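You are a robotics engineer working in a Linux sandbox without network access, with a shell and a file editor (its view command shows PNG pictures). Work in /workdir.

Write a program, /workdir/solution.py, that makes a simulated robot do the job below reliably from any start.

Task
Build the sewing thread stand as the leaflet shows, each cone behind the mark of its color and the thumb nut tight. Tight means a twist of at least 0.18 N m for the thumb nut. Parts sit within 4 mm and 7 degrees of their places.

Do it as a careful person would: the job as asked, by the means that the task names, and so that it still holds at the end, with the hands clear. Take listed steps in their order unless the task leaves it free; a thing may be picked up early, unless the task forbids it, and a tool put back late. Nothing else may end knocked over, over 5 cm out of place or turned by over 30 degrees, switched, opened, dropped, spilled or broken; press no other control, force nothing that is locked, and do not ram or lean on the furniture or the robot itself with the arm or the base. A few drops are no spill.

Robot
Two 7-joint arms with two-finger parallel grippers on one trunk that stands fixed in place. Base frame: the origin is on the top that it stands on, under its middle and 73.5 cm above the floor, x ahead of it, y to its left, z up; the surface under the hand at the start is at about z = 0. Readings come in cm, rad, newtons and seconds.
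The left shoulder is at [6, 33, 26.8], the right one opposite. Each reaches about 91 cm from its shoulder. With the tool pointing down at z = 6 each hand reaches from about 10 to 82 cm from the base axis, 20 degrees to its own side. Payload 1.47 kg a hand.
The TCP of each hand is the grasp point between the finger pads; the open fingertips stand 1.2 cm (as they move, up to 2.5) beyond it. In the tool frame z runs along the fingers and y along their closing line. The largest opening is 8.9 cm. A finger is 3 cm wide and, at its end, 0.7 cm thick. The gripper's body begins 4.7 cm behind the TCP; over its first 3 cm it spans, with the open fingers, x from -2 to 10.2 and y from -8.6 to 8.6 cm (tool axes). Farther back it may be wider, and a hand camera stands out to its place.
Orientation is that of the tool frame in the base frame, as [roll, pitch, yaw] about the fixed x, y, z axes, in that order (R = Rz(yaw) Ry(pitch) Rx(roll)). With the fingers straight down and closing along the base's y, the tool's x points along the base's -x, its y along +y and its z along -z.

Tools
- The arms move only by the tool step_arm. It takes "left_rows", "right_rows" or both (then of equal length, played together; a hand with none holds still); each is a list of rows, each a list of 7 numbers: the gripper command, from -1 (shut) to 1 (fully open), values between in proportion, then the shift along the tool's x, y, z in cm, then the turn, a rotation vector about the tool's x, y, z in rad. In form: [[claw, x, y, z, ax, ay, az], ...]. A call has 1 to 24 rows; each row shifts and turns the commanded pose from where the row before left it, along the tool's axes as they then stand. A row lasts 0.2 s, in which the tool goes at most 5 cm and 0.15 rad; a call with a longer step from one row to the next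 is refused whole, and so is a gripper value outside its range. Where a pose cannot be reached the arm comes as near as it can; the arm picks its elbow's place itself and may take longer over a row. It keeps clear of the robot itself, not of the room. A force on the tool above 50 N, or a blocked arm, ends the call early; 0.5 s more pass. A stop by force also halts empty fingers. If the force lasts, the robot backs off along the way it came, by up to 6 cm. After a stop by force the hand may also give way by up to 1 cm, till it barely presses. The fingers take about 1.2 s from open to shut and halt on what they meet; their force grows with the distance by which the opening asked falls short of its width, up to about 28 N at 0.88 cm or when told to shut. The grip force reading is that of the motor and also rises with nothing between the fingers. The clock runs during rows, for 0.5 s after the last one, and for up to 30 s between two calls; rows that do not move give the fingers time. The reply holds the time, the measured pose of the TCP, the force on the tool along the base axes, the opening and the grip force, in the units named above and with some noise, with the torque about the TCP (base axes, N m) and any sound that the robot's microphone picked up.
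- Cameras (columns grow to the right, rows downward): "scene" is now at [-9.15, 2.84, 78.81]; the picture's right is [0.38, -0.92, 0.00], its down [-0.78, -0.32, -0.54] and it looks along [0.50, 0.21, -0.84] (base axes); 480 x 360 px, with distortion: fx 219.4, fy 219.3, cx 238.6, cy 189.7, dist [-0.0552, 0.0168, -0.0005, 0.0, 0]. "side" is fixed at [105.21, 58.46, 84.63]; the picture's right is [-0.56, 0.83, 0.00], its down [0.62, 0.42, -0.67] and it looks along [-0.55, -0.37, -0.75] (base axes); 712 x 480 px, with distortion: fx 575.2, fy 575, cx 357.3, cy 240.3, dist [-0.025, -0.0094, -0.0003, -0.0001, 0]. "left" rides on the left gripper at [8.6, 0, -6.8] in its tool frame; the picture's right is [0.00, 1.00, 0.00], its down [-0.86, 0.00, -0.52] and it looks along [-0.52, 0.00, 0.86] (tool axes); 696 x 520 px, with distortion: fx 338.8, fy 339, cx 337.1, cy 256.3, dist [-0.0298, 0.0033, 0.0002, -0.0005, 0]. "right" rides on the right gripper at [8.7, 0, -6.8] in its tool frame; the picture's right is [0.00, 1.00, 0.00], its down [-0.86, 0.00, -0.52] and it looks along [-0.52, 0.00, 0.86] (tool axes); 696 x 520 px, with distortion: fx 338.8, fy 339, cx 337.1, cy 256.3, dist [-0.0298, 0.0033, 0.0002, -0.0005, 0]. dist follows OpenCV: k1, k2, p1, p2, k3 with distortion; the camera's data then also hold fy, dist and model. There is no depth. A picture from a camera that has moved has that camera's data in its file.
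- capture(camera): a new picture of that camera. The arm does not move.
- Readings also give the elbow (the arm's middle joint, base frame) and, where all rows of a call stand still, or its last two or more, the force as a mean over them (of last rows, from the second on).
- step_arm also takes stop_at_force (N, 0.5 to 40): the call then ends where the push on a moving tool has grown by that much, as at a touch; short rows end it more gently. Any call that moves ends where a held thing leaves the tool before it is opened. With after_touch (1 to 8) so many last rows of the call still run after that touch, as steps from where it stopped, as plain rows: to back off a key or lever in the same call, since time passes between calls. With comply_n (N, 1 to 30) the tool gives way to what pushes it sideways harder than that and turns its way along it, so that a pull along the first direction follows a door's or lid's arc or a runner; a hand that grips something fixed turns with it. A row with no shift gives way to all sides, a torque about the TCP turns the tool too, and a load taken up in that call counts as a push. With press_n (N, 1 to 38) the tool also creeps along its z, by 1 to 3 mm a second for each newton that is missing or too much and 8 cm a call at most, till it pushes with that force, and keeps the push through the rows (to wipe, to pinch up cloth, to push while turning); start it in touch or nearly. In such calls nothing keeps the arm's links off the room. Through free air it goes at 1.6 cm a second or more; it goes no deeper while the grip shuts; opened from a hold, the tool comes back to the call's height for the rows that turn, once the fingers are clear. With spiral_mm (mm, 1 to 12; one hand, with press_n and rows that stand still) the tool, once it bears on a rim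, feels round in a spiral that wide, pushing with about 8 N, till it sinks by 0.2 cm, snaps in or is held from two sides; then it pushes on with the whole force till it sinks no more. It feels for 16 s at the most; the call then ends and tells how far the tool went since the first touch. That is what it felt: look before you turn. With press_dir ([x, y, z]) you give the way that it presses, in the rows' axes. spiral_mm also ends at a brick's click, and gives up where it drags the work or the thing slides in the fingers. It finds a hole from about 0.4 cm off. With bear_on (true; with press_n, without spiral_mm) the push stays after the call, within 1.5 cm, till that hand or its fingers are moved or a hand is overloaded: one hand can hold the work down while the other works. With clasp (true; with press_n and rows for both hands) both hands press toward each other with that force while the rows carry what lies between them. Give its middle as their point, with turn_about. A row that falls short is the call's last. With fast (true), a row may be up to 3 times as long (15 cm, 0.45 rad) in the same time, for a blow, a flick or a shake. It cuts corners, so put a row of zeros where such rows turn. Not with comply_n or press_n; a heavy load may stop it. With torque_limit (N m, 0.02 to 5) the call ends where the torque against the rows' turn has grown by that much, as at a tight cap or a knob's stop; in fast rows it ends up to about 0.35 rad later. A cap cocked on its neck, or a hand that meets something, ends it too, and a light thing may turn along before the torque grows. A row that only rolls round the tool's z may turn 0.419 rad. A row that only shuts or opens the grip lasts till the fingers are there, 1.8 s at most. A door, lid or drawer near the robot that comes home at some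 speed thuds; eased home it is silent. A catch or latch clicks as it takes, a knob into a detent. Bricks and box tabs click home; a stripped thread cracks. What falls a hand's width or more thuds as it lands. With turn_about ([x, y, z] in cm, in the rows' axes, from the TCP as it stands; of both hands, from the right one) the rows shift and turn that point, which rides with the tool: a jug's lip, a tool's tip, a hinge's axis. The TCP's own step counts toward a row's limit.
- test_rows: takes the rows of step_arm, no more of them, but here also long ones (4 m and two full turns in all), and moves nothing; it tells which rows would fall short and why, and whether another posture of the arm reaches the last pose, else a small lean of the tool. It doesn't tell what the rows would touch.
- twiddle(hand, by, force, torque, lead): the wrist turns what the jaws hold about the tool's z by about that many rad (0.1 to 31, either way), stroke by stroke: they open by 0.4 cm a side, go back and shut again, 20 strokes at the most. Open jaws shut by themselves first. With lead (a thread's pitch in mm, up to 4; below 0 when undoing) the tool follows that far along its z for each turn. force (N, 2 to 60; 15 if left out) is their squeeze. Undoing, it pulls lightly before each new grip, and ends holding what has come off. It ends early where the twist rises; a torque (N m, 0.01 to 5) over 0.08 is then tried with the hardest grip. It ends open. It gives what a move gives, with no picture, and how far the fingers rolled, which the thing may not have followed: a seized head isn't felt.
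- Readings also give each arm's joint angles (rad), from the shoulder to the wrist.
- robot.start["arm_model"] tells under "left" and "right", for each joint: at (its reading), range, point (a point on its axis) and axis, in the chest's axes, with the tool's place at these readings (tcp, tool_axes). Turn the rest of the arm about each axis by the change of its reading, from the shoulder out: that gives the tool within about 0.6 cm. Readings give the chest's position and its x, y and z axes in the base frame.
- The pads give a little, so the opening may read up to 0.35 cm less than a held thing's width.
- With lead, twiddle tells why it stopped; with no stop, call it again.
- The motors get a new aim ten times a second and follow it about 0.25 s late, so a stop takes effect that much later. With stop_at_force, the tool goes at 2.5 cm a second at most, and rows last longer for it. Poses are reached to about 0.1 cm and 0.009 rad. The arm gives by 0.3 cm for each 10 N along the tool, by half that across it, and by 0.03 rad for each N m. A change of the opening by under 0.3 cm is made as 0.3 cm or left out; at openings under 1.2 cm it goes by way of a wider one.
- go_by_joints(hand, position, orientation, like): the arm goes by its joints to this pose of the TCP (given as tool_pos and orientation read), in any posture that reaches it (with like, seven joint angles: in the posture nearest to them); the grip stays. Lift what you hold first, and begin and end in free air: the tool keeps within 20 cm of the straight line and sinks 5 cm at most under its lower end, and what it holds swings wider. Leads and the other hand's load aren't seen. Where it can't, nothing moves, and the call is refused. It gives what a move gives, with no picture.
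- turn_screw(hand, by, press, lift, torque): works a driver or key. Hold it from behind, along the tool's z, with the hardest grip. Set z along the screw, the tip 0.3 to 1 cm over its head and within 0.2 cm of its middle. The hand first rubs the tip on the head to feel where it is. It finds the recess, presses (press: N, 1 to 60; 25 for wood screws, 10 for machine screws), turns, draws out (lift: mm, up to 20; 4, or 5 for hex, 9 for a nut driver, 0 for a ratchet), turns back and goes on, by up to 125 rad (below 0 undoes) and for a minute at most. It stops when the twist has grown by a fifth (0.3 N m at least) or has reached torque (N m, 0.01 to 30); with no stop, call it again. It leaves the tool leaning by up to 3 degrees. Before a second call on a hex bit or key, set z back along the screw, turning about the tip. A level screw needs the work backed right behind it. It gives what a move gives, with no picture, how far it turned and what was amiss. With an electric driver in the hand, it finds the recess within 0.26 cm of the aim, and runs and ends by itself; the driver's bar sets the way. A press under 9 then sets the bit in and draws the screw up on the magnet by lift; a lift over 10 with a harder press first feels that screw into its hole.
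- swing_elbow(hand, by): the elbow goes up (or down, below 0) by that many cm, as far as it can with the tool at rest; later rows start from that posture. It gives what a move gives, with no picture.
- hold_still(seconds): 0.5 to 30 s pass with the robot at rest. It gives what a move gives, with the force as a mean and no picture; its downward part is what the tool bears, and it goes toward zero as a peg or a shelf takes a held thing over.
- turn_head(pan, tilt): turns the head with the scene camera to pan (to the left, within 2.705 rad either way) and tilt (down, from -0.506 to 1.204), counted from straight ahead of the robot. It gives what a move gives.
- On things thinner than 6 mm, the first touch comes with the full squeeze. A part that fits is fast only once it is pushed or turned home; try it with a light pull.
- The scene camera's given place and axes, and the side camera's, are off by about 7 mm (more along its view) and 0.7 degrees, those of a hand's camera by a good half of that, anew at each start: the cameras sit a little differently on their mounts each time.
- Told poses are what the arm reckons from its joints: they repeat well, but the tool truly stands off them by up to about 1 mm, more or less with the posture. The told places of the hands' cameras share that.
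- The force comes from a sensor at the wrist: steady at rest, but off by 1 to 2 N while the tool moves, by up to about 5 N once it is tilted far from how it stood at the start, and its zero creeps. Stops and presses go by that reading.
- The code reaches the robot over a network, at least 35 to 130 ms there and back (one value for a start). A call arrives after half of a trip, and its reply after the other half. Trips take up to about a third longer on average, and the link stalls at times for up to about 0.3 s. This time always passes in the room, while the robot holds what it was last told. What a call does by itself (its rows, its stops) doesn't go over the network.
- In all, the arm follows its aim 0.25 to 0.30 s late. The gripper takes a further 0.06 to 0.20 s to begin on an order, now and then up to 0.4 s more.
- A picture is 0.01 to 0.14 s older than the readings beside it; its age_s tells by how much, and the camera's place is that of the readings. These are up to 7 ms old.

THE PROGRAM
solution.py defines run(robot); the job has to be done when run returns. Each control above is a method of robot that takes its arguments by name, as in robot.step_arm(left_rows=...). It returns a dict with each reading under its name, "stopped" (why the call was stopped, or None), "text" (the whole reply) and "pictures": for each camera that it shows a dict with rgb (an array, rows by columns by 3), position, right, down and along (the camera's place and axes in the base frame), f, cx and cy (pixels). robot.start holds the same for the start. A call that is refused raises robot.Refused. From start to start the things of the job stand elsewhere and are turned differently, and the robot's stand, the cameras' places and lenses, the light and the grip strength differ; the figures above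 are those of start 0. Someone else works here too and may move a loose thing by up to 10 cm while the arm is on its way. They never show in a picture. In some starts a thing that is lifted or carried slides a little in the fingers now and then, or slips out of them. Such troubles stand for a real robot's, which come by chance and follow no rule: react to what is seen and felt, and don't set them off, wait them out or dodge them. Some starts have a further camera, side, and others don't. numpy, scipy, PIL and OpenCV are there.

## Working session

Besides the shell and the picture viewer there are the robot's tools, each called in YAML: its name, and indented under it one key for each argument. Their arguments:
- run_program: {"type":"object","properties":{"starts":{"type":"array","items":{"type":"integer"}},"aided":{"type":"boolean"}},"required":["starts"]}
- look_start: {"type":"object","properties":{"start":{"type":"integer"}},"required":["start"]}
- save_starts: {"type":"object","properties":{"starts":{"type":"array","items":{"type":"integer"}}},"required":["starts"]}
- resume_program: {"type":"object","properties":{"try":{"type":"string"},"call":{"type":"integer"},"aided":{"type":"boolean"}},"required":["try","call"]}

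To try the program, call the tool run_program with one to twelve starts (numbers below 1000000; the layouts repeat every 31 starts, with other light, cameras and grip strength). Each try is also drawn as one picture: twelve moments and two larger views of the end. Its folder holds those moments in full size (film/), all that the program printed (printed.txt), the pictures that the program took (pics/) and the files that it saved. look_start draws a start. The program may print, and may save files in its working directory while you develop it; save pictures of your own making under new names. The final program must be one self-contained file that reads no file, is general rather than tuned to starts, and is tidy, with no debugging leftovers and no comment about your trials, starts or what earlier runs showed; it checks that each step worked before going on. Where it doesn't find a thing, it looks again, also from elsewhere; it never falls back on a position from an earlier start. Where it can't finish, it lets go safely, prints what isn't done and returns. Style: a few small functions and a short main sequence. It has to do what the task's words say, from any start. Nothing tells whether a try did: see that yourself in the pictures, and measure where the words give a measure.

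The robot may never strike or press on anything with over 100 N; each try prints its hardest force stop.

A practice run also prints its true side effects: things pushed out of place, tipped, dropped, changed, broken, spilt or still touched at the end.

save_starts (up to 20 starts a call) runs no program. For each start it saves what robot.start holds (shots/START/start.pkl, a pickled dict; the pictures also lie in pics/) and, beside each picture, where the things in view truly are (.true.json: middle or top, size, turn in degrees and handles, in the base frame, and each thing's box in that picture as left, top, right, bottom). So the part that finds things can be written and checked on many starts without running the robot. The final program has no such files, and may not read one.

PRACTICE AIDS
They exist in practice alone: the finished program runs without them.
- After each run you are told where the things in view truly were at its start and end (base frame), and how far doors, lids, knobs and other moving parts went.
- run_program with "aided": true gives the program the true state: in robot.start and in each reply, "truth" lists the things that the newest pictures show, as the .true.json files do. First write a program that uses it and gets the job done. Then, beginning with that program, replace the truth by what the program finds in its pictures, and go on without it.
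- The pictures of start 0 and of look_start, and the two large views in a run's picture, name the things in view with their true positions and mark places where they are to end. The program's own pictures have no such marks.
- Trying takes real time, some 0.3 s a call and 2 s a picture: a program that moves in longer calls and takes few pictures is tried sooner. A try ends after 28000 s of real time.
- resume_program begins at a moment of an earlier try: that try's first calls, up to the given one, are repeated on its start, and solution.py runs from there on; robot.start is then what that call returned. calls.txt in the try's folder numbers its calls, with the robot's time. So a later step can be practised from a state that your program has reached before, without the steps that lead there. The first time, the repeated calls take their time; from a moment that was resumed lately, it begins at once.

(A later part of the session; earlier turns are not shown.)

```bash
cd /workdir && cat src/e_arm.py src/f_plan.py
```

```text
# ----------------------------------------------------------------- the arms

FULL_GAP = 8.9


class Arm:
    """One arm: its readings, its kinematics and its moves."""

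    def __init__(self, robot, side):
        self.robot, self.side, self.state = robot, side, robot.start
        model = robot.start["arm_model"][side]
        chest = pose_from(robot.start["chest position"], robot.start["chest axes"])
        self.points = apply(chest, np.array(model["point"]))
        self.axes = model["axis"] / norm(model["axis"], axis=1, keepdims=True) @ chest[:3, :3].T
        self.model_joints, self.model_tool = np.array(model["at"]), chest @ pose_from(model["tcp"], model["tool_axes"])
        self.limits = np.array(model["range"]) + [0.06, -0.06]
        camera = robot.start["pictures"][side]
        self.mount = inv(self.pose) @ pose_from(camera["position"], [camera[k] for k in ("right", "down", "along")])
        self.opening, self.held, self.in_hand = FULL_GAP, None, None
        self.approach, self.snags = self.pose, []    # where it last came in from, and where that went wrong

    @property
    def pose(self):
        axes = Rotation.from_euler("xyz", self.state[self.side + "_orientation"]).as_matrix()
        return pose_from(self.state[self.side + "_tool_pos"], axes.T)

    @property
    def gap(self):
        return self.state[self.side + "_finger_gap"]

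    @property
    def joints(self):
        return np.array(self.state[self.side + "_joint angles"])

    def forward(self, joints):
        """The tool's pose, and a point and the axis of each joint."""
        turns = Rotation.from_rotvec(self.axes * (joints - self.model_joints)[:, None]).as_matrix()
        moved, offset, points, axes = np.eye(3), np.zeros(3), [], []
        for point, axis, rotation in zip(self.points, self.axes, turns):
            points.append(moved @ point + offset)
            axes.append(moved @ axis)
            offset, moved = offset + moved @ (point - rotation @ point), moved @ rotation
        return pose_from(offset, moved.T) @ self.model_tool, np.array(points), np.array(axes)

    def elbow_up(self, pose):
        """A rough posture for a pose."""
        wrist = pose[:3, 3] - 18 * pose[:3, 2] - self.points[0]
        reach = np.clip(norm(wrist[:2]), 20, 70)
        joints = np.array([np.arctan2(wrist[1], wrist[0]) * self.axes[0, 2],
                           (reach - 45) / 28, 0, 3.4 - reach / 32, 0, 1.2, 0])
        tool, _, axes = self.forward(joints)
        joints[6] = np.arctan2(*(pose[:3, 0] @ tool[:3, [1, 0]])) * np.sign(axes[6] @ tool[:3, 2])
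        return joints

    def solve(self, pose, near=None):
        """Joint angles for a pose, near the given ones or else with the elbow up; None if there are none."""
        joints, ease = self.elbow_up(pose) if near is None else near, np.array([1, 1, 0.15, 1, 1, 1, 1])
        for _ in range(25):
            tool, points, axes = self.forward(joints)
            error = np.r_[(pose - tool)[:3, 3] / 30, step_of(pose @ inv(tool))[3:]]
            if np.abs(error).max() < 5e-4:
                return joints
            slopes = np.r_[np.cross(axes, tool[:3, 3] - points).T / 30, axes.T] * ease
            change = ease * (slopes.T @ np.linalg.solve(slopes @ slopes.T + 1e-4 * np.eye(6), error))
            joints = np.clip(joints + change / max(1, 2 * np.abs(change).max()), *self.limits.T)
        return None

    def links(self, joints):
        """Points along the arm from the elbow to the hand."""
        tool, points, _ = self.forward(joints)
        knots = [points[3], points[4], *apply(tool, np.array([[0, 0, -25], [0, 0, -17]]))]
        return np.vstack([np.linspace(a, b, n) for a, b, n in zip(knots, knots[1:], (10, 3, 3))])

    def order(self, control, **arguments):
        """Call a control and take in its readings; tells why the call was stopped, if it was."""
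        try:
            self.state = getattr(self.robot, control)(**arguments)
        except self.robot.Refused as refusal:
            raise NoWay(f"the {self.side} arm refused a move: {refusal}") from None
        if self.held:
            self.held.pose = self.pose @ self.in_hand
            if self.gap < 0.2:
                thing, self.held = self.held, None
                raise Lost(f"the {thing.name} slipped out", thing)
        return self.state["stopped"]

    def hold(self, thing, in_hand):
        self.held, self.in_hand = thing, in_hand
        thing.pose = self.pose @ in_hand

    def swing(self, pose, joints):
        """Go by the joints, through free air."""
        angles = Rotation.from_matrix(pose[:3, :3]).as_euler("xyz")
        if self.order("go_by_joints", hand=self.side, position=pose[:3, 3].tolist(),
                      orientation=angles.tolist(), like=joints.tolist()):
            raise Setback(f"the {self.side} arm was stopped on its way")

    def follow(self, poses, force=None):
        """Go through the poses, one to a row; tells why it stopped early, if it did."""
        rows = [[self.claw(), *step_of(inv(a) @ b).tolist()] for a, b in zip([self.pose, *poses], poses)]
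        guard = {"stop_at_force": force} if force else {}
        for first in range(0, len(rows), 24):
            if self.order("step_arm", **{self.side + "_rows": rows[first:first + 24]}, **guard):
                return self.state["stopped"]
        return None

    def slide(self, pose, pace=2.0, force=None):
        """Go in a straight line, `pace` cm a row."""
        return self.follow(line(self.pose, pose, pace)[1:], force)

    def carry(self, start, end):
        """Take the tool gently along the way that it has when the joints go from `start` to `end`."""
        way = [self.forward(joints)[0] for joints in np.linspace(start, end, 11)]
        count = max(len(line(a, b, 0.25, 0.01)) for a, b in zip(way, way[1:])) + 1
        if self.follow([self.forward(joints)[0] for joints in np.linspace(start, end, count + 1)[1:]]):
            raise Setback(f"the {self.side} arm was stopped on its way")
        sag = self.forward(end)[1][3, 2] - self.forward(self.joints)[1][3, 2]
        if sag > 5:
            self.order("swing_elbow", hand=self.side, by=float(sag))

    def claw(self):
        return float(2 * self.opening / FULL_GAP - 1)

    def grip(self, opening):
        self.opening = min(opening, FULL_GAP)
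        self.order("step_arm", **{self.side + "_rows": [[self.claw(), 0, 0, 0, 0, 0, 0]]})

    def look(self):
        self.order("hold_still", seconds=0.5)
        return View(self.robot.capture(camera=self.side)["pictures"][self.side], self.pose, self.mount, self.gap)


def pose_from(position, axes):
    pose = np.eye(4)
    u, _, v = np.linalg.svd(np.transpose(axes))
    pose[:3, :3], pose[:3, 3] = u @ v, position
    return pose


def line(start, end, spacing, angle=0.08):
    """Poses in a straight line from `start` to `end`, at most `spacing` and `angle` apart."""
    step = step_of(inv(start) @ end)
    count = int(max(norm(step[:3]) / spacing, norm(step[3:]) / angle)) + 1
    return list(start @ frame(np.linspace(0, 1, count + 1)[:, None] * step))


# ----------------------------------------------------------------- planning

def crowding(points, margins, obstacles):
    """Near 0 in free space; infinite where a point is nearer to a thing than its margin."""
    total, margins = 0.0, np.broadcast_to(margins, len(points))
    for thing in obstacles:
        local = apply(inv(thing.pose), points)
        near = thing.shape.bounds.distance(local) < 4 * margins
        room = np.min(thing.shape.distance(local[near]) / margins[near], initial=4.0)
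        if room < 1:
            return np.inf
        total += room ** -2 - 1 / 16
    return total


def swept(poses, skin):
    return np.vstack([apply(pose, skin) for pose in poses])


def hand_crowding(poses, gap, obstacles):
    skin = hand_shape(round(min(gap, FULL_GAP), 1)).skin
    margins = np.interp(skin[:, 2], [-8, -1.5], [0.8, 0.2])
    return crowding(swept(poses, skin), np.tile(margins, len(poses)), obstacles)


def strain(arm, pose, obstacles):
    """How awkward a pose is for the arm; infinite if it is out of reach or blocked."""
    joints = arm.solve(pose)
    if joints is None:
        return np.inf
    to_limit = np.abs(arm.limits - joints[:, None]).min(1)
    awkward = np.exp(-4 * to_limit).sum() + np.exp(-6 * abs(joints[5])) + np.exp(4 * (0.45 - joints[3]))
    awkward += sum(8 * np.exp(-0.5 * apart(snag, pose, 8)) for snag in arm.snags)
    return awkward + abs(joints[2]) + 0.3 * crowding(arm.links(joints), 6.0, obstacles)


def grasp_pose(grip, lean):
    """The tool's pose in the part's frame."""
    cos, sin = np.cos(np.radians(lean)), np.sin(np.radians(abs(lean)))
    past_axis = 1.1 * min(abs(lean) / 45, 1) * cos + 0.4 * sin if grip.bite is None else grip.bite - 1.5 * abs(cos)
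    tips = shift(np.sign(lean) * past_axis - grip.along, 0, grip.tips + 1.5 * sin)
    return grip.base @ tips @ hand_turn(0, lean) @ shift(z=-fingertip(grip.width))


def backed_off(pose):
    return shift(z=3.5) @ pose @ shift(z=-6.5)


def hovering(pose, depth, side):
    """Above and beside a place, so that the camera sees it past the held part."""
    across = pose[:3, 1]
    ahead = np.cross([0, 0, 1], across)
    return shift(*(3.5 * side * across - 4.0 * ahead + [0, 0, depth + 2.0])) @ pose


def best_of(arm, options, gap, obstacles):
    """Of options (result, the tool's way), the one with most room and ease, and its cost."""
    costs = [hand_crowding([pose for leg in zip(way, way[1:]) for pose in line(*leg, 2.5)], gap, obstacles)
             if np.isfinite(hand_crowding(way[-1:], gap, obstacles)) else np.inf for _, way in options]
    best = None, np.inf
    for k in np.argsort(costs):
        cost = costs[k]
        for pose in options[k][1][::-1]:
            cost += strain(arm, pose, obstacles) / len(options[k][1]) if cost < best[1] else 0
        if cost < best[1]:
            best = options[k][0], cost
    return best


class Goal(NamedTuple):
    """Where a part is to go."""
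    places: Callable    # gives for a grip the poses that will do
    depth: float        # how far it goes straight down to them


class Plan(NamedTuple):
    """How a part is taken."""
    grip: Grip
    opening: float
    heading: np.ndarray    # a turn after which the part looks the same
    grasp: np.ndarray      # the tool's pose in the part's frame after that turn


def plan_take(arm, thing, grasp, opening, obstacles):
    """The turn of the part's frame with which to apply a grasp, and its cost."""
    options = []
    for heading in KINDS[thing.name].turns:
        tool = thing.pose @ heading @ grasp
        if tool[2, 2] < -0.3:
            options.append((heading, [backed_off(tool), tool, shift(z=3.0) @ tool, tool]))
    return best_of(arm, options, opening, obstacles)


def plan_put(arm, thing, grip, grasp, goal, obstacles):
    """The place for a part with the tool's pose to look at it from, and the cost."""
    options = []
    for place, side in product(goal.places(grip), (1, -1)):
        tool = place @ grasp
        hover, over = hovering(tool, goal.depth, side), shift(z=goal.depth + 1.0) @ tool
        if tool[2, 2] < 0.3 and np.isfinite(
                crowding(swept(line(hover, over, 2.0) @ inv(grasp), thing.shape.skin), 0.5, obstacles)):
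            options.append(((place, hover), [hover, over, tool, backed_off(tool), tool]))
    return best_of(arm, options, grip.width + 1.4, obstacles)


def plan_carry(arm, thing, goal, obstacles):
    """A plan with which the arm can both take the thing and bring it to the goal, or None."""
    best, least, rank = None, np.inf, 0
    others = [other for other in obstacles if other is not thing]
    for spare, grip in product((2.0, 0.9), KINDS[thing.name].grips):
        for lean in grip.leans if goal.places(grip) else ():
            if least < 0.25 * rank + 0.6:
                return best
            grasp = grasp_pose(grip, lean)
            heading, cost = plan_take(arm, thing, grasp, grip.width + spare, others)
            if cost < least:
                cost += 0.25 * rank + plan_put(arm, thing, grip, grasp, goal, others)[1]
            if cost < least:
                best, least = Plan(grip, grip.width + spare, heading, grasp), cost
            rank += 1
    return best


def carried_skin(arm):
    """Points on the hand and what it holds, in the tool frame."""
    load = [apply(arm.in_hand, arm.held.shape.skin)] if arm.held else []
    return np.vstack([hand_shape(round(arm.gap, 1)).skin[::2], *load])


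def way_is_clear(arm, start, end, margin, obstacles):
    """Whether hand, load and arm pass everything when the joints go from `start` to `end`."""
    skin = carried_skin(arm)
    return all(np.isfinite(crowding(apply(arm.forward(joints)[0], skin), margin, obstacles)
                           + crowding(arm.links(joints), 5.5, obstacles))
               for joints in np.linspace(start, end, 4 + int(25 * np.abs(end - start).max()))[1:])


def raised(arm, pose, joints, height, obstacles):
    """A stop over a pose at which hand and load are above `height`, or None."""
    rise = max(0, height - apply(pose, carried_skin(arm))[:, 2].min())
    outward = (pose[:3, 3] - arm.points[0])[:2]
    to_mid_reach = outward / norm(outward) * np.sign(45 - norm(outward))
    for high in (shift(*pull * to_mid_reach, rise) @ pose for pull in (0, 6, 12, 18)):
        high_joints = arm.solve(high, joints)
        if high_joints is not None and way_is_clear(arm, joints, high_joints, 0.35, obstacles):
            return high, high_joints
    return None


def detours(arm, first, second):
    """Stops beside the way between two others, well within the table's edge."""
    side = np.cross((second[0] - first[0])[:3, 3], [0, 0, 1]) + 1e-9
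    for offset, share in product((5, -5, 10, -10), (0.5, 0.75)):
        near = first[1] + share * (second[1] - first[1])
        pose = shift(*offset * side / norm(side)) @ arm.forward(near)[0]
        joints = arm.solve(pose, near)
        if joints is not None and pose[1, 3] < 26:
            yield [(pose, joints)]


def plan_route(arm, goal, obstacles):
    """Stops (pose, joints) from where the tool is to `goal`; a load stays low and goes round what it can."""
    usual, last = arm.solve(arm.pose), (goal, arm.solve(goal))
    here = arm.pose, usual if arm.held and usual is not None and abs(usual - arm.joints)[6] < 2 else arm.joints
    for height in (5, 8, 11, 14, 20, 27, 33)[0 if arm.held else 4:] if last[1] is not None else ():
        first, second = raised(arm, *here, height, obstacles), raised(arm, *last, height, obstacles)
        for between in chain([[]], detours(arm, first, second) if height < 14 else []) if first and second else ():
            stops = [first, *between, second]
            if all(way_is_clear(arm, a[1], b[1], 1.7 if height < 14 else 1.2, obstacles)
                   for a, b in zip(stops, stops[1:])):
                return [here, *stops, last]
    raise NoWay("no clear way for the arm")


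def travel(arm, stops):
    for (_, start), (pose, joints) in zip(stops, stops[1:]):
        if arm.held and apart(arm.pose, pose, 20) > 1.0:
            arm.carry(start, joints)
        if apart(arm.pose, pose, 20) > 1.0:
            arm.swing(pose, joints)
```

```bash
cd /workdir && cat src/g_bench.py src/h_handle.py
```

```text
# ---------------------------------------------------------------- the bench

# The camera's places for a survey: x, y, z, and the hand's heading and lean.
SURVEY = [(50, 17, 40, 90, 18), (28, 20, 39, 80, 15), (22, 15, 38, 0, 18), (26, 17, 37, -80, 20),
          (50, 18, 36, -90, 35), (72, 17, 37, -70, 25), (76, 12, 37, 0, 24), (73, 19, 37, 60, 20),
          (50, 15, 37, 0, 25)]
# The hand's headings and leans for close views.
ANGLES = [(100, -5), (-10, 50), (-100, -5), (0, -5), (70, 45), (-70, 45), (150, 25), (-150, 25)]
COUNTS = {"cone": 3, "guide": 1, "mast": 1, "holder": 3, "nut": 1, "spindle": 3}


class Bench:
    """What is known of the things on the bench."""

    def __init__(self, robot):
        self.arm, self.other_arm = Arm(robot, "left"), Arm(robot, "right")
        bases = [self.arm.points[0], self.other_arm.points[0], np.zeros(3)]
        self.fixed = [Thing("table", TABLE, np.eye(4))] + [Thing("pillar", PILLAR, shift(*p[:2])) for p in bases]
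        self.leaflet = self.board = self.foot = None
        self.loose, self.fitted, self.steps = [], {}, []
        self.bare_views = []                  # of the first survey, with the parts blanked out
        self.grip = self.taken_from = None    # of the part that was taken last

    @property
    def parts(self):
        return [*self.fitted.values(), *self.loose]

    @property
    def things(self):
        return self.fixed + [thing for thing in (self.leaflet, self.board, self.foot) if thing] + self.parts

    def around(self, thing):
        return [other for other in self.things if other is not thing]

    def missing(self, name):
        return COUNTS[name] - sum(part.name == name for part in self.parts)

    def forget(self, thing):
        self.loose = [part for part in self.loose if part is not thing]
        self.fitted = {step: part for step, part in self.fitted.items() if part is not thing}

    def move_foot(self, pose):
        for thing in self.fitted.values():
            thing.pose = pose @ inv(self.foot.pose) @ thing.pose
        self.foot.pose = pose


def park(arm):
    """Lift an idle arm and draw it back to its own side."""
    high = shift(z=max(0, 40 - arm.pose[2, 3])) @ arm.pose
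    aside = high.copy()
    aside[:3, 3] = 30, arm.points[0, 1], 42
    for pose in (high, aside):
        if arm.slide(pose, pace=4.0):
            raise Setback(f"the {arm.side} arm could not be parked")


def views_from(bench, poses, most=None):
    """Views from those of the tool's poses that the arm can get to."""
    views = []
    for pose in poses:
        with suppress(NoWay):
            travel(bench.arm, plan_route(bench.arm, pose, bench.around(bench.arm.held)))
            views.append(bench.arm.look())
        if len(views) == most:
            break
    if not views:
        raise Setback("no place to look from")
    return views


def views_round(bench, point, distance, most):
    """Views of a point from several sides."""
    back = shift(*-(bench.arm.mount @ shift(z=distance))[:3, 3] - [0, 0, 2])
    return views_from(bench, [shift(*point) @ hand_turn(*angles) @ back for angles in ANGLES], most)


def views_of_foot(bench, distance, most):
    return views_round(bench, (bench.foot.pose @ shift(0, -1.5, PLATE_TOP))[:3, 3], distance, most)


def overview(bench, scatter):
    """Views of the whole bench, from places up to `scatter` cm off the usual ones."""
    places = SURVEY + scatter * RANDOM.uniform(-1, 1, (len(SURVEY), 5)) * [1, 1, 0.3, 5, 1.5]
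    return views_from(bench, [shift(x, y, z) @ hand_turn(heading, lean) @ shift(*-bench.arm.mount[:3, 3])
                              for x, y, z, heading, lean in places])


def first_sight_of_foot(views):
    """The foot's pose from single views, which need not yet agree."""
    for view in views:
        for foot in find("foot", 1, [view], []):
            if len(view.visible_edges(FOOT, foot.pose)) > 0.7 * len(FOOT.rows):
                return foot.pose
    raise Setback("the foot was not found")


def calibrate_on_foot(bench, views, guess):
    """Correct the camera's mount so that all views agree on the foot."""
    sights = [(view, locate(FOOT, [view], guess, (0.7, 0.7, 0.7, 0.02, 0.02, 0.02))) for view in views
              if len(view.visible_edges(FOOT, guess)) > 0.5 * len(FOOT.rows)]
    sights = [(view, pose) for view, pose in sights if support(FOOT, pose, [view]) > 0.55]
    if len(sights) < 3:
        raise Setback("the foot was seen too seldom")
    mount, pose = calibrate(*zip(*sights))
    for view in views:
        view.mount = mount
    if np.mean([support(FOOT, pose, [view]) > 0.5 for view, _ in sights]) < 0.7:
        raise Setback("the views of the foot do not agree")
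    bench.arm.mount, bench.foot = mount, Thing("foot", FOOT, pose)


def follow_foot(bench, views):
    """Correct the foot's pose, if it is still about where it was."""
    others = bench.around(bench.foot)
    pose = locate(FOOT, views, bench.foot.pose, (0.25, 0.25, 0.04, 0.002, 0.002, 0.015), others)
    found = support(FOOT, pose, views, others) > 0.5
    if found:
        bench.move_foot(pose)
    return found


def find_furniture(bench, views):
    """The leaflet and the parts board."""
    for name in ("leaflet", "board"):
        found = find(name, 1, views, [])
        if not found and not getattr(bench, name):
            raise Setback(f"the {name} was not found")
        setattr(bench, name, found[0] if found else getattr(bench, name))


def colour_cones(bench, views):
    thread = np.vstack([rod(1.5, 1.3, 2.0, 5.0).outline(height, 0.4)[0] for height in (0, 0.5, 1)])
    samples = {cone: colours_at(views, cone.pose, thread, bench.around(cone))
               for cone in bench.parts if cone.name == "cone" and cone is not bench.arm.held}
    seen = {cone: rgb for cone, rgb in samples.items() if len(rgb)}
    for cone, colour in zip(seen, name_colours(list(seen.values()))):
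        cone.colour = colour


def hunt(bench, name, views):
    """Look for a part that has fallen or been moved, and check likely places from close by."""
    def unexplained(some_views):
        return [view.unexplained(bench.parts, bench.bare_views) for view in some_views]

    search, known, news = SEARCHES[name], bench.things, unexplained(views)
    guesses = standing_poses(search, views, known)[:3] + sweep(search, news, busy_spots(search, news), search.fallen)[:12]
    for hint in pick(fit_fallen(name, views, news, guesses, known), 3, 0.15):
        close = views_round(bench, middle(hint), 25, 3)
        news, spots = unexplained(close), grid(search)
        guesses = sweep(search, news, spots[norm((spots - middle(hint))[:, :2], axis=1) < 3], search.fallen, 0.7)
        found = pick(fit_fallen(name, close, news, [hint.pose, *guesses[:16]], known), 1, 0.45)
        if found:
            return found
    return []


def get_ready(bench):
    """Calibrate the camera on the foot and list what is on the bench; gives the marks' colours."""
    park(bench.other_arm)
    bench.arm.grip(FULL_GAP)
    views = overview(bench, 2 if bench.foot else 0)
    bench.loose = []
    calibrate_on_foot(bench, views, first_sight_of_foot(views))
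    find_furniture(bench, views)
    for name, count in COUNTS.items():
        bench.loose += find(name, count, views, bench.things)
    colour_cones(bench, views)
    more = views + views_of_foot(bench, 21, 6)
    calibrate_on_foot(bench, more, bench.foot.pose)
    for thing in bench.loose:
        thing.pose = locate(thing.shape, more, thing.pose, np.divide(SEARCHES[thing.name].slack, 2), bench.around(thing))
    for view in views:
        view.contrast[view.covered_by(bench.loose)] = 0
    bench.bare_views = views
    spots = [np.array([[x + dx, MARK_Y, PLATE_TOP] for dx in (-0.7, 0, 0.7)]) for x in BOSSES]
    return name_colours([colours_at(more, bench.foot.pose, points) for points in spots])


# ------------------------------------------------------ taking and putting

def go_to(bench, pose):
    bench.arm.approach = pose
    travel(bench.arm, plan_route(bench.arm, pose, bench.around(bench.arm.held)))


def sight(bench, views, thing, slack):
    """See from close views that a thing is still there, and correct its pose."""
    search, others = SEARCHES[thing.name], bench.around(thing)
    pose = locate(thing.shape, views, thing.pose, np.array(slack) * np.sign(search.slack), others)
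    if support(thing.shape, pose, views, others) < 0.8 * search.least:
        raise Lost(f"the {thing.name} is not where it was", thing)
    thing.pose = pose


def reach_for(bench, thing, grasp, opening):
    """Bring the open fingers round a thing, looking at it before and on arrival."""
    arm = bench.arm
    arm.grip(opening)
    go_to(bench, backed_off(thing.pose @ grasp))
    sight(bench, [arm.look()], thing, (0.22, 0.22, 0.12, 0.02, 0.02, 0.02))
    goal = thing.pose @ grasp
    arm.slide(goal, pace=0.5, force=8)
    if norm((arm.pose - goal)[:3, 3]) > 0.4:
        raise Setback(f"the hand did not get to the {thing.name}")
    sight(bench, [arm.look()], thing, (0.12, 0.12, 0.08, 0.01, 0.01, 0.02))


def take(bench, thing, plan):
    arm, grip = bench.arm, plan.grip
    thing.pose = thing.pose @ plan.heading
    reach_for(bench, thing, plan.grasp, plan.opening)
    bench.forget(thing)
    bench.loose.append(thing)
    bench.grip, bench.taken_from = grip, thing.pose
    if grip.bite is not None and grip.bite < 0.3:
        arm.slide(arm.pose @ shift(z=0.35), pace=0.1, force=3)
    arm.grip(0)
    closed = arm.gap
    if abs(closed - grip.width) > 0.45:
        raise Setback(f"the fingers did not close on the {thing.name}")
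    arm.hold(thing, between_pads(inv(arm.pose) @ thing.pose, inv(plan.grasp)))
    lift_clear(bench)
    if arm.gap < closed - 0.2:
        lower_to(arm, bench.taken_from, 0.25, 4)
        let_go(arm)
        raise Setback(f"the {thing.name} slid in the fingers as it was lifted")


def between_pads(seen, planned):
    """Flat pads keep of a part's offset from the planned grasp only what lies in their plane."""
    return frame(step_of(seen @ inv(planned)) * [1, 0, 1, 0, 1, 0]) @ planned


def lift_clear(bench):
    """Lift the held part straight up till it is clear of everything."""
    arm, thing = bench.arm, bench.arm.held
    for rise in np.arange(0.0, 12.0):
        if np.isfinite(crowding(apply(shift(z=rise) @ thing.pose, thing.shape.skin), 1.0, bench.around(thing))):
            break
    if arm.slide(shift(z=rise + 0.5) @ arm.pose, pace=0.6, force=15):
        let_go(arm)
        raise Setback(f"the {thing.name} did not come up")


def check_grip(bench, view):
    """Measure how the part now sits in the fingers; its weight may have drawn it down or turned it."""
    arm, thing = bench.arm, bench.arm.held
    others, across = bench.around(thing), arm.pose[:3, 1]
    pads = pose_from((arm.pose @ shift(z=fingertip(arm.gap) - 0.8))[:3, 3], [np.cross(across, [0, 0, 1]), across, [0, 0, 1]])
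    guesses = [(0.0, (0.04, 0.02, 0.04, 0.004, 0.008, 0.004), 0.0), (0.0, (0.05, 0.03, 0.2, 0.005, 0.05, 0.005), 0.05)]
    guesses += [(drop, (0.06 + 0.1 * drop, 0.03, 0.3, 0.005, 0.15, 0.005), 0.1 + 0.02 * drop) for drop in (0.0, 0.5, 1.0, 1.5, 2.0, 2.5)]
    fits = []
    for drop, slack, doubt in guesses:
        pose = locate(thing.shape, [view], shift(z=-drop) @ thing.pose, slack, others, pads)
        fits.append((support(thing.shape, pose, [view], others) - doubt, pose))
    quality, pose = max(fits, key=lambda fit: fit[0])
    if quality < 0.7 * SEARCHES[thing.name].least:
        raise Setback(f"the {thing.name} is not seen in the hand")
    arm.hold(thing, inv(arm.pose) @ pose)


def centre_on(arm, pose):
    """Bring the held part to a pose, its underside as exactly as the arm can."""
    if arm.slide(pose @ inv(arm.in_hand), pace=0.5, force=6):
        raise Setback(f"the {arm.held.name} bumped into something")
    for _ in range(2):
        error = (pose - arm.held.pose)[:2, 3]
        if norm(error) < 0.05:
            break
        arm.slide(shift(*0.7 * error) @ arm.pose)


def height_over(arm, pose):
    return (arm.held.pose - pose)[2, 3]


def lower_to(arm, pose, pace, force):
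    """Lower the held part till it touches; tells how far it stays above `pose`."""
    arm.slide(shift(*(pose - arm.held.pose)[:3, 3] - [0, 0, 0.35]) @ arm.pose, pace, force)
    return height_over(arm, pose)


def let_go(arm):
    """Open the fingers and draw the hand back."""
    arm.held = None
    arm.grip(arm.gap + 1.4)
    if arm.slide(backed_off(arm.pose), pace=0.5, force=10):
        raise Setback("the hand caught on something")


def hover_by(bench, goal):
    """Carry the held part to beside its goal; gives the pose to put it there in."""
    arm, thing = bench.arm, bench.arm.held
    plan, _ = plan_put(arm, thing, bench.grip, inv(arm.in_hand), goal, bench.around(thing))
    if plan is None:
        raise Setback(f"no way to put the {thing.name} down")
    place, hover = plan
    go_to(bench, hover)
    return place


def set_down(bench, goal):
    arm = bench.arm
    place = hover_by(bench, goal)
    arm.slide(shift(z=goal.depth + 2.0) @ place @ inv(arm.in_hand), pace=0.5, force=6)
    lower_to(arm, place, 0.25, 4)
    let_go(arm)


def free_spots(bench, thing, away_from):
    """Three places on the board for a thing: roomy, near it and away from another thing."""
    spots = [bench.board.pose @ shift(x, y, BOARD_TOP) for x in range(-30, 31, 3) for y in range(-8, 9, 2)]
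    points = np.array([spot[:3, 3] for spot in spots])
    room = np.min([other.shape.distance(apply(inv(other.pose), points + [0, 0, 3 if other is bench.board else 0.7]))
                   * (2 if other is bench.board else 1) for other in bench.around(thing) if other.name != "table"], 0)
    merit = room.clip(None, 8) + 0.3 * norm(points - middle(away_from), axis=1).clip(None, 14) \
        - 0.05 * norm(points - middle(thing), axis=1)
    return [spots[k] for k in np.argsort(-merit)[:7:3]]


def aside(bench, thing, away_from, standing_up):
    """The goal of setting a thing down on a free spot, either so that it stands or in any way."""
    spots = free_spots(bench, thing, away_from)

    def places(grip):
        tilts = [tilt @ inv(grip.base) for tilt in grip.tilts]
        rests = [resting(thing.shape, tilt) for tilt in tilts if tilt[2, 2] > 0.7 or not standing_up]
        return [spot @ yaw @ rest for spot in spots for yaw in ROUND[::2] for rest in rests]

    return Goal(places, 0.0)


def set_aside(bench, thing, away_from):
    """Move a thing to a free spot, standing if that can be; tells whether there was a way."""
    for goal in (aside(bench, thing, away_from, standing_up) for standing_up in (True, False)):
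        plan = plan_carry(bench.arm, thing, goal, bench.things)
        if plan:
            take(bench, thing, plan)
            set_down(bench, goal)
            return True
    return False


def put_away(bench):
    """Get the held part out of the hand: onto a free spot, or else back where it came from."""
    arm, thing = bench.arm, bench.arm.held
    goals = [aside(bench, thing, thing, standing_up) for standing_up in (True, False)]
    for goal in goals:
        if plan_put(arm, thing, bench.grip, inv(arm.in_hand), goal, bench.around(thing))[0]:
            return set_down(bench, goal)
    return set_down(bench, Goal(lambda grip: [bench.taken_from], 2.5))
```

```bash
cd /workdir && cat src/i_steps.py src/z_debug.py; cat build.sh
```

```text
# -------------------------------------------------------------------- steps

THREAD_PITCH, TIGHT = 1.25, 0.25
PATIENCE = 10    # setbacks at one step
HOPS = [np.zeros(6)] * 2 + [np.array([r * np.sin(a), r * np.cos(a), 0, 0, 0, 0.025 * np.sin(3 * a)])
                            for r, n in ((0.13, 5), (0.24, 5)) for a in np.arange(n) * 2.5 + 5 * r]


@dataclass(eq=False)
class Step:
    """A part of the stand and its place on the foot, or on the part of an earlier step."""
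    name: str
    place: np.ndarray
    onto: "Step" = None
    colour: str = ""

    def __str__(self):
        return f"{self.colour} {self.name}".strip()

    @property
    def level(self):
        """The height of the place over the foot's underside."""
        return self.place[2, 3] + (self.onto.level if self.onto else 0)

    @property
    def root(self):
        return self.onto.root if self.onto else self

    def takes(self, part):
        return (part.name, part.colour) == (self.name, self.colour)


def leaflet_steps(marks):
    """The parts in the leaflet's order; of three alike, the middle one first."""
    mast = Step("mast", shift(0, SOCKET_Y, PLATE_TOP))
    spindles = {marks[k]: Step("spindle", shift(BOSSES[k], 0, PLATE_TOP)) for k in (1, 0, 2)}
    holders = [Step("holder", shift(z=1.4), spindle) for spindle in spindles.values()]
    cones = [Step("cone", shift(z=1.9), spindle, colour) for colour, spindle in spindles.items()]
    guide = Step("guide", shift(z=SADDLE_FLOOR), mast)
    return [mast, *spindles.values(), *holders, *cones, guide, Step("nut", shift(z=1.5), guide)]


def place_of(bench, step, above=0.0):
    """The part's pose at its place, or on its way there; mast and spindles stand loose and may lean."""
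    foot = bench.foot.pose
    pose = upright(bench.fitted.get(step.onto, bench.foot).pose @ step.place @ shift(z=above), foot)
    return pose @ shift(z=step.level + above - (inv(foot) @ pose)[2, 3])


def is_seated(bench, step, pose):
    centre = shift(z=SEARCHES[step.name].shape.height / 2)
    offsets = [step_of(inv(place_of(bench, step) @ centre) @ pose @ heading @ centre)
               for heading in KINDS[step.name].turns]
    offset = min(offsets, key=lambda offset: norm(offset[3:]))
    lowest = -1.05 if step.name == "nut" else -0.35
    return norm(offset[:2]) < 0.4 and lowest < offset[2] < 0.33 and norm(offset[3:5]) < 0.12 and abs(offset[5]) < 0.14


def is_gone(bench, step, views):
    """Whether the views show that a fitted part is no longer in its place."""
    thing = bench.fitted[step]
    others = bench.around(thing)
    if not is_in_sight(thing.shape, thing.pose, views, others):
        return False
    pose = locate(thing.shape, views, thing.pose, (0.1, 0.1, 0.1, 0.02, 0.02, 0), others)
    return support(thing.shape, pose, views, others) < 0.5 * SEARCHES[thing.name].least \
        or not is_seated(bench, step, pose)


def check_fitted(bench, views):
    """Follow the foot, and count as loose again what has left its place on it."""
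    if not follow_foot(bench, views):
        for foot in find("foot", 1, views, [bench.leaflet]):
            bench.move_foot(foot.pose)
    for step in reversed(list(bench.fitted)):
        if is_gone(bench, step, views):
            bench.loose.append(bench.fitted.pop(step))


def check_loose(bench, views):
    """Keep the loose parts that are still about where they were."""
    for part in [part for part in bench.loose if part is not bench.arm.held]:
        seen, quality = fit_to(views, part.name, part.pose, bench.around(part))
        part.pose = seen.pose
        if quality < SEARCHES[part.name].least:
            bench.forget(part)


def check_place(bench, step, views):
    """A part that lies on or in the place of a step, confirmed from close by; as a list."""
    def found_in(some_views):
        guesses = [place_of(bench, step, above) for above in (0, 0.7, KINDS[step.name].depth)]
        fits = [fit_to(some_views, step.name, guess, bench.things) for guess in guesses]
        return pick(fits, 1, SEARCHES[step.name].least)

    hints = found_in(views)
    return hints and found_in(views_round(bench, middle(hints[0]), 25, 3))


def survey(bench):
    """Look the bench over again; where a part is missing, once more from other places."""
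    if not bench.arm.held:
        bench.arm.grip(FULL_GAP)
    for scatter in (0, 8):
        views = overview(bench, scatter)
        find_furniture(bench, views)
        check_fitted(bench, views)
        check_loose(bench, views)
        for step in bench.steps:
            if step not in bench.fitted and step.onto in (None, *bench.fitted) and bench.missing(step.name):
                bench.loose += check_place(bench, step, views)
        for name in [name for name in COUNTS for _ in range(bench.missing(name))]:
            bench.loose += hunt(bench, name, views)
        colour_cones(bench, views)
        if not any(map(bench.missing, COUNTS)):
            return


def next_step(bench):
    return next((step for step in bench.steps if step not in bench.fitted), None)


def goal_of(bench, step):
    turns = [heading for heading in KINDS[step.name].turns if heading[2, 2] > 0]
    return Goal(lambda grip: [place_of(bench, step) @ heading for heading in turns], KINDS[step.name].depth)


def take_part(bench, step):
    """Take the nearest part for a step. Where it cannot be put in directly, make room and look again."""
    place, goal = place_of(bench, step), goal_of(bench, step)
    parts = sorted(filter(step.takes, bench.loose), key=lambda part: norm(middle(part) - place[:3, 3]))
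    for part in parts:
        plan = plan_carry(bench.arm, part, goal, bench.things)
        if plan:
            return take(bench, part, plan)
        if make_room(bench, part, goal):
            raise Setback(f"the {step} could not be taken as it lay, so room was made")
    raise Lost(f"the {step} cannot be reached" if parts else f"no {step} was found")


def stacks_near(bench, part):
    """The loose parts and the stacks of fitted ones round a part, the nearest first."""
    stacks = [[other] for other in bench.loose if other is not part]
    stacks += [[bench.fitted[step] for step in bench.steps if step.root is root and step in bench.fitted]
               for root in bench.fitted if root is root.root]
    gaps = [norm((middle(stack[0]) - middle(part))[:2]) for stack in stacks]
    return [stacks[k] for k in np.argsort(gaps) if gaps[k] < 15]


def make_room(bench, part, goal):
    """Set aside a part that cannot be put in as it lies, or what is in the way; tells whether it did."""
    def is_free_without(stack, target):
        return bool(plan_carry(bench.arm, part, target, [thing for thing in bench.things if thing not in stack]))

    for stack in stacks_near(bench, part):
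        if stack[0] in bench.loose and is_free_without(stack, goal) and set_aside(bench, stack[0], part):
            return True
    anywhere = aside(bench, part, part, standing_up=False)
    for _ in range(len(bench.steps) if is_free_without(bench.parts, anywhere) else 0):
        if set_aside(bench, part, part):
            return True
        stacks = sorted(stacks_near(bench, part), key=lambda stack: not is_free_without(stack, anywhere))
        if not any(set_aside(bench, stack[-1], part) for stack in stacks):
            break
    return False


def sight_place(bench, step, view):
    """Correct the pose of what the part of a step goes on."""
    post = bench.fitted.get(step.onto)
    foot_seen = step.name not in ("guide", "nut") and follow_foot(bench, [view])
    if post:
        wobble = (0.1, 0.1, 0.05, 0.01, 0.01, 0.03) if post.name == "guide" else (0.04, 0.04, 0.01, 0.025, 0.025, 0.05)
        sight(bench, [view], post, wobble)
    elif not foot_seen:
        raise Lost("the foot is not where it was")


def seat(bench, step, heading):
    """Thread the held part in and lower it home; where it lands on a rim, look again and hop aside."""
    arm, kind = bench.arm, KINDS[step.name]
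    centre_on(arm, place_of(bench, step, kind.depth + 1.0) @ heading)
    for hop in HOPS:
        entry = place_of(bench, step, kind.depth) @ heading @ frame(hop)
        place = place_of(bench, step) @ heading @ frame(hop / 2)
        if height_over(arm, entry) > -0.24:
            centre_on(arm, shift(z=0.35) @ entry)
            lower_to(arm, shift(z=-0.4) @ entry, 0.12, 4)
        else:
            centre_on(arm, shift(z=height_over(arm, place)) @ place)
        if height_over(arm, entry) < -0.24 and lower_to(arm, place, 0.25, 6) < kind.play:
            return
        arm.slide(shift(z=0.45) @ arm.pose)
        view = arm.look()
        check_grip(bench, view)
        with suppress(Lost):    # from here the part may hide its place
            sight_place(bench, step, view)
    raise Setback(f"the {step} did not go in")


def put_in(bench, step):
    """Fit a part to the stand and see that it sits in its place."""
    arm = bench.arm
    if arm.held and not step.takes(arm.held):
        put_away(bench)
    if not arm.held:
        take_part(bench, step)
    part = arm.held
    heading = inv(place_of(bench, step)) @ hover_by(bench, goal_of(bench, step))
    view = arm.look()
    check_grip(bench, view)
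    sight_place(bench, step, view)
    seat(bench, step, heading)
    let_go(arm)
    sight(bench, [arm.look()], part, (0.1, 0.1, 0.1, 0.04, 0.04, 0.03))
    if not is_seated(bench, step, part.pose):
        raise Lost(f"the {step} does not sit in its place", part)
    return part


def fit(bench, step):
    """Do one step; a part that slipped out over its place may be home already."""
    home = [part for part in filter(step.takes, bench.loose)
            if part is not bench.arm.held and is_seated(bench, step, part.pose)]
    part = home[0] if home else put_in(bench, step)
    if part.pose[2, 2] < 0:
        part.pose = part.pose @ flipped(part.shape)
    bench.loose.remove(part)
    bench.fitted[step] = part


def tighten(bench, step):
    """Turn the thumb nut down till it is tight on the guide arm."""
    arm, nut, grip = bench.arm, bench.fitted[step], KINDS["nut"].grips[0]
    nut.pose, grasp = upright(nut.pose, bench.foot.pose), grasp_pose(grip, 0)
    heading, _ = plan_take(arm, nut, grasp, grip.width + 2.0, bench.around(nut))
    if heading is None:
        raise Setback("the thumb nut cannot be reached from above")
    reach_for(bench, nut, heading @ grasp, grip.width + 2.0)
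    arm.slide(upright(nut.pose, bench.foot.pose) @ heading @ grasp, pace=0.3, force=8)
    for _ in range(4):
        arm.order("twiddle", hand=arm.side, by=31, lead=THREAD_PITCH, torque=TIGHT)
        if "rose to the torque" in arm.state["text"]:
            break
    else:
        raise Setback("the thumb nut does not get tight")
    let_go(arm)
    sight(bench, views_round(bench, middle(nut), 22, 2), nut, (0.1, 0.1, 0.6, 0.02, 0.02, 0))
    if (inv(place_of(bench, step.onto)) @ nut.pose)[2, 3] > GUIDE.height + 0.35:
        raise Setback("the thumb nut is not down on the guide arm")


def inspect(bench):
    """Look the finished stand over."""
    views = views_of_foot(bench, 36, 3)
    if not follow_foot(bench, views) or any(is_gone(bench, step, views) for step in bench.fitted):
        raise Lost("a part has left its place")


def build(bench):
    """Do what is still to do, in the leaflet's order."""
    if not bench.steps:
        bench.steps = leaflet_steps(get_ready(bench))
    while next_step(bench):
        fit(bench, next_step(bench))
    tighten(bench, bench.steps[-1])
    inspect(bench)


def recover(bench, setback):
    """After a setback: get the hand clear, set a part down for a new grip, and look everything over."""
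    arm = bench.arm
    arm.snags.append(arm.approach)
    if isinstance(setback, Lost):
        bench.forget(setback.thing)
    if arm.held:
        lift_clear(bench)
        if not isinstance(setback, Lost):
            put_away(bench)
    elif np.isinf(hand_crowding([arm.pose], FULL_GAP, bench.around(None))):
        let_go(arm)
    if bench.steps:
        survey(bench)


def give_up(bench):
    """Put down what the hand holds, get it clear and say what is not done."""
    arm = bench.arm
    for move in (lambda: arm.held and put_away(bench),
                 lambda: arm.held and lower_to(arm, shift(*arm.held.pose[:2, 3]), 0.5, 4),
                 lambda: let_go(arm)):
        try:
            move()
        except Setback as setback:
            print(f"While letting go: {setback}.")
    missing = [f"the {step} is not fitted" for step in bench.steps if step not in bench.fitted]
    print("Not done:", "; ".join(missing + ["the stand is not known to be tight and whole."]))


def run(robot):
    bench, setback, setbacks = Bench(robot), None, Counter()
    while max(setbacks.values(), default=0) < PATIENCE:
        try:
            if setback:
                recover(bench, setback)
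            build(bench)
            print("The thread stand is built and its thumb nut is tight.")
            return
        except Setback as error:
            setback = error.with_traceback(None)
            setbacks[next_step(bench)] += 1
            print(f"Setback: {error}.")
    give_up(bench)




# ======== debug layer (dev builds only)
import pickle as _pk, time as _tm, builtins as _bi, traceback as _tb, re as _re
np.set_printoptions(precision=2, suppress=True, linewidth=200)
_log = open("log.txt", "w"); _S = {"n": 0, "truth": [], "calls": 0, "bench": None, "short": []}
def _p(*a):
    b = _S["bench"]; _bi.print("[%d %.0fs]" % (_S["calls"], b.arm.state["time_s"] if b else 0), *a, file=_log, flush=True)
def print(*a):
    _p("PRINT", *a, "(sup %.2f v%d)" % (_S.get("sup", 0), _S["n"])); _bi.print("[%d]" % _S["calls"], *a)
class _Rob:
    def __init__(s, r): s.r = r; s.start = r.start; s.Refused = r.Refused
    def __getattr__(s, k):
        def f(**kw):
            _S["calls"] += 1
            o = getattr(s.r, k)(**kw)
            if "truth" in o and k == "capture": _S["truth"] = o["truth"]
            ex = [l for l in o["text"].split("\n") if not _re.match(r"(time_s|left_|right_|chest|head|left joints|right joints)", l) and l.strip() and k != "capture" and not l.startswith("truth")]
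            if o.get("stopped") or k == "twiddle" or any("sound" in l or "heard" in l for l in ex): _p("   ", k, "F", o.get("left_ft_force"), "gap", o.get("left_finger_gap"), "|".join(ex)[:400])
            return o
        return f
def _true(t):
    key = {"cone": "mini", "board": "parts board"}.get(t.name, t.name); c = middle(t)
    if t.name == "foot": c = (t.pose @ shift(0, -2.07, 1.8))[:3, 3]
    T = [x for x in _S["truth"] if key in x["name"]]
    if not T: return ""
    x = min(T, key=lambda x: norm(c - x["centre"])); return "err(mm) %s tilt %.1f/%s" % (((c - x["centre"]) * 10).round(1), tilt_between(t.pose, np.eye(4)), x["tilt"])
_look = Arm.look
def _l(self):
    cap = {}
    global View
    V0 = View
    def V(p, *a): cap["p"] = p; return V0(p, *a)
    View = V
    try: v = _look(self)
    finally: View = V0
    _S["n"] += 1; v.n = _S["n"]; p = dict(cap["p"]); p["rgb"] = cv2.imencode(".png", p["rgb"])[1]
    b = _S["bench"]
    _pk.dump(dict(p=p, tool=v.tool, mount=v.mount, gap=self.gap, truth=_S["truth"], held=self.held and b.things.index(self.held), things=[(t.name, t.pose, t.colour) for t in b.things]), open("v%03d.pkl" % v.n, "wb"))
    return v
Arm.look = _l
def _wrap(name, after=None, before=None):
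    f = globals()[name]
    def g(*a, **k):
        if before: before(*a, **k)
        t0 = _tm.process_time(); r = f(*a, **k)
        if after: after(r, *a, **k)
        if _tm.process_time() - t0 > 15 and name in ("find", "plan_carry", "hunt"): _p("slow", name, _tm.process_time() - t0)
        return r
    globals()[name] = g
_sup = support
def support(*a, **k):
    _S["sup"] = _sup(*a, **k); return _S["sup"]
def _b(bench, view, thing, *a): _S["was"] = thing.pose
_wrap("check_place", lambda r, bench, step, views: _p("  place", step, [(middle(t).round(1).tolist(), _true(t)) for t in r]))
_wrap("sight", lambda r, bench, views, thing, *a: _p("  sight v%d" % views[0].n, thing.name, "sup %.2f" % _S["sup"], "moved", step_of(inv(_S["was"]) @ thing.pose) * [10, 10, 10, 57, 57, 57], _true(thing)), _b)
_wrap("follow_foot", lambda r, bench, views: _p("  foot v%d" % views[0].n, r, "sup %.2f" % _S["sup"], "moved", step_of(inv(_S["was"]) @ bench.foot.pose) * [10, 10, 10, 57, 57, 57], _true(bench.foot)), lambda bench, views: _S.update(was=bench.foot.pose))
_wrap("find", lambda r, name, count, views, known, *a: _p("  find", name, count, [(t.pose[:3, 3].round(1).tolist(), round(tilt_between(t.pose, np.eye(4))), round(_sup(t.shape, t.pose, views, known), 2)) for t in r]))
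_wrap("calibrate_on_foot", lambda r, bench, views, g: _p("  calib", step_of(bench.arm.mount).round(3).tolist(), _true(bench.foot), np.array([_sup(FOOT, bench.foot.pose, [v]) for v in views])))
_wrap("lower_to", lambda r, arm, *a: _p("  lower %.2f" % r, "F", arm.state[arm.side + "_ft_force"], "gap", arm.gap))
_wrap("centre_on", lambda r, arm, pose: _p("  centre", (pose - arm.held.pose)[:3, 3] * 10, _S["calls"] - _S["c0"]), lambda arm, pose: _S.update(c0=_S["calls"]))
_wrap("take", lambda r, bench, *a: _p("  taken gap", bench.arm.gap), lambda bench, t, p: _p("TAKE left", t.name, t.colour, t.pose[:3, 3], "grip %d open %.1f hand %.0f tilt %.0f lean %.0f head %.0f" % ([g is p.grip for g in KINDS[t.name].grips].index(True), p.opening, 180 - tilt_between(t.pose @ p.heading @ p.grasp, np.eye(4)), tilt_between(t.pose, np.eye(4)), np.degrees(np.arctan2(p.grasp[2, 0], -p.grasp[2, 2])), np.degrees(np.arctan2(*(t.pose @ p.heading @ p.grasp)[[1, 0], 0])))))
_wrap("hover_by", lambda r, bench, goal: _p("PUT", bench.arm.held.name, r[:3, 3], "tilt %.0f hand %.0f" % (tilt_between(r, np.eye(4)), 180 - tilt_between(bench.arm.pose, np.eye(4)))))
_wrap("hunt", lambda r, bench, name, views: _p("HUNT", name, "v%d" % views[0].n, [(middle(t).round(1).tolist(), _true(t)) for t in r]))
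def _ff(r, name, views, *a):
    _p("   fallen", name, "v%d" % views[0].n, [(middle(t).round(1).tolist(), round(tilt_between(t.pose, np.eye(4))), round(float(q), 2)) for t, q in sorted(r, key=lambda f: -f[1])[:4]])
_wrap("fit_fallen", _ff)
_wrap("check_loose", lambda r, bench, views: _p("  loose v%d" % views[0].n, " ".join("%s%s" % (t.name[0], middle(t).round().astype(int).tolist()) for t in bench.loose), "missing", [n for n in COUNTS if bench.missing(n)]))
_wrap("plan_carry", lambda r, arm, t, goal, o: r is None and _p("   no plan", t.name, middle(t), "depth", goal.depth))
_wrap("check_grip", lambda r, bench, view: _p("  grip v%d" % view.n, "sup %.2f" % _sup(bench.arm.held.shape, bench.arm.held.pose, [view], bench.around(bench.arm.held)), "moved", step_of(inv(_S["was"]) @ bench.arm.held.pose) * [10, 10, 10, 57, 57, 57], _true(bench.arm.held)), lambda bench, view: _S.update(was=bench.arm.held.pose))
_wrap("is_gone", lambda r, bench, step, views: r and _p("  GONE", step, _S["sup"]))
_ca = Arm.carry
def _c(self, start, joints):
    _ca(self, start, joints); e = step_of(inv(self.pose) @ self.forward(joints)[0])
    if norm(e[:3]) > .6 or np.abs(self.joints - joints).max() > .8: _p("   carry off", e, self.joints - joints, self.forward(self.joints)[1][3] - self.forward(joints)[1][3])
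Arm.carry = _c
_sw = Arm.swing
def _s(self, pose, joints):
    try: _sw(self, pose, joints)
    except Setback as e: _p("   swing failed", pose[:3, 3], joints, e); raise
    e = step_of(inv(self.pose) @ pose)
    if norm(e[:3]) > .3 or np.abs(self.joints - joints).max() > .25: _p("   swing off", e, self.joints - joints)
Arm.swing = _s
_DROP = {}
#DROPS
_R = {"rows": None, "n": {}}
_lc = lift_clear
def lift_clear(bench):
    name = bench.arm.held.name; rng = _R.setdefault("rng", np.random.default_rng(int(abs(bench.arm.robot.start["pictures"]["left"]["rgb"].astype(int).sum())) + _DROP.get("seed", 0)))
    _R["rows"] = None
    p, most = _DROP.get(name, (0, 0))
    if _R["n"].get(name, 0) < most and rng.random() < p: _R["rows"] = int(rng.integers(3, 36))
    return _lc(bench)
_fo = Arm.follow
def _f(self, poses, force=None):
    if not self.held or _R["rows"] is None: return _fo(self, poses, force)
    k = _R["rows"]
    if k >= len(poses): _R["rows"] -= len(poses); return _fo(self, poses, force)
    _R["rows"] = None; name = self.held.name; _R["n"][name] = _R["n"].get(name, 0) + 1
    if k > 20: _fo(self, poses[:k - 5], force); poses = poses[k - 5:]; k = 5
    poses = poses[:k + 2]; claws = [-1.0] * k + [float(min(1, 2 * (self.gap + 0.9) / FULL_GAP - 1))] * 2
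    rows = [[c, *step_of(inv(a) @ b).tolist()] for c, a, b in zip(claws, [self.pose, *poses], poses)]
    self.order("step_arm", left_rows=rows + [[claws[-1], 0, 0, 0, 0, 0, 0]] * 2)
    _bi.print("[%d] TEST DROP" % _S["calls"], name, self.held.pose[:3, 3].round(0)); _p("TEST DROP", name, self.held.pose[:3, 3])
    th = self.held; self.grip(0); self.held = None; raise Lost("test drop", th)
Arm.follow = _f
_B = Bench.__init__
def _bi_(self, robot): _B(self, robot); _S["bench"] = self
Bench.__init__ = _bi_
_run = run
def run(robot):
    try: _run(_Rob(robot))
    except Exception: _p(_tb.format_exc()); _bi.print(_tb.format_exc()[-600:])
    import resource; _p("END cpu %.0f" % _tm.process_time(), "mem", resource.getrusage(0).ru_maxrss // 1024)
#!/bin/sh
cd /workdir
if [ "$1" = final ]; then cat src/[a-y]_*.py > solution.py; else cat src/[a-z]_*.py | sed "s/^#DROPS/_DROP = dict($1)/" > solution.py; fi
python -c "import ast;ast.parse(open('solution.py').read())" && wc -l solution.py
```

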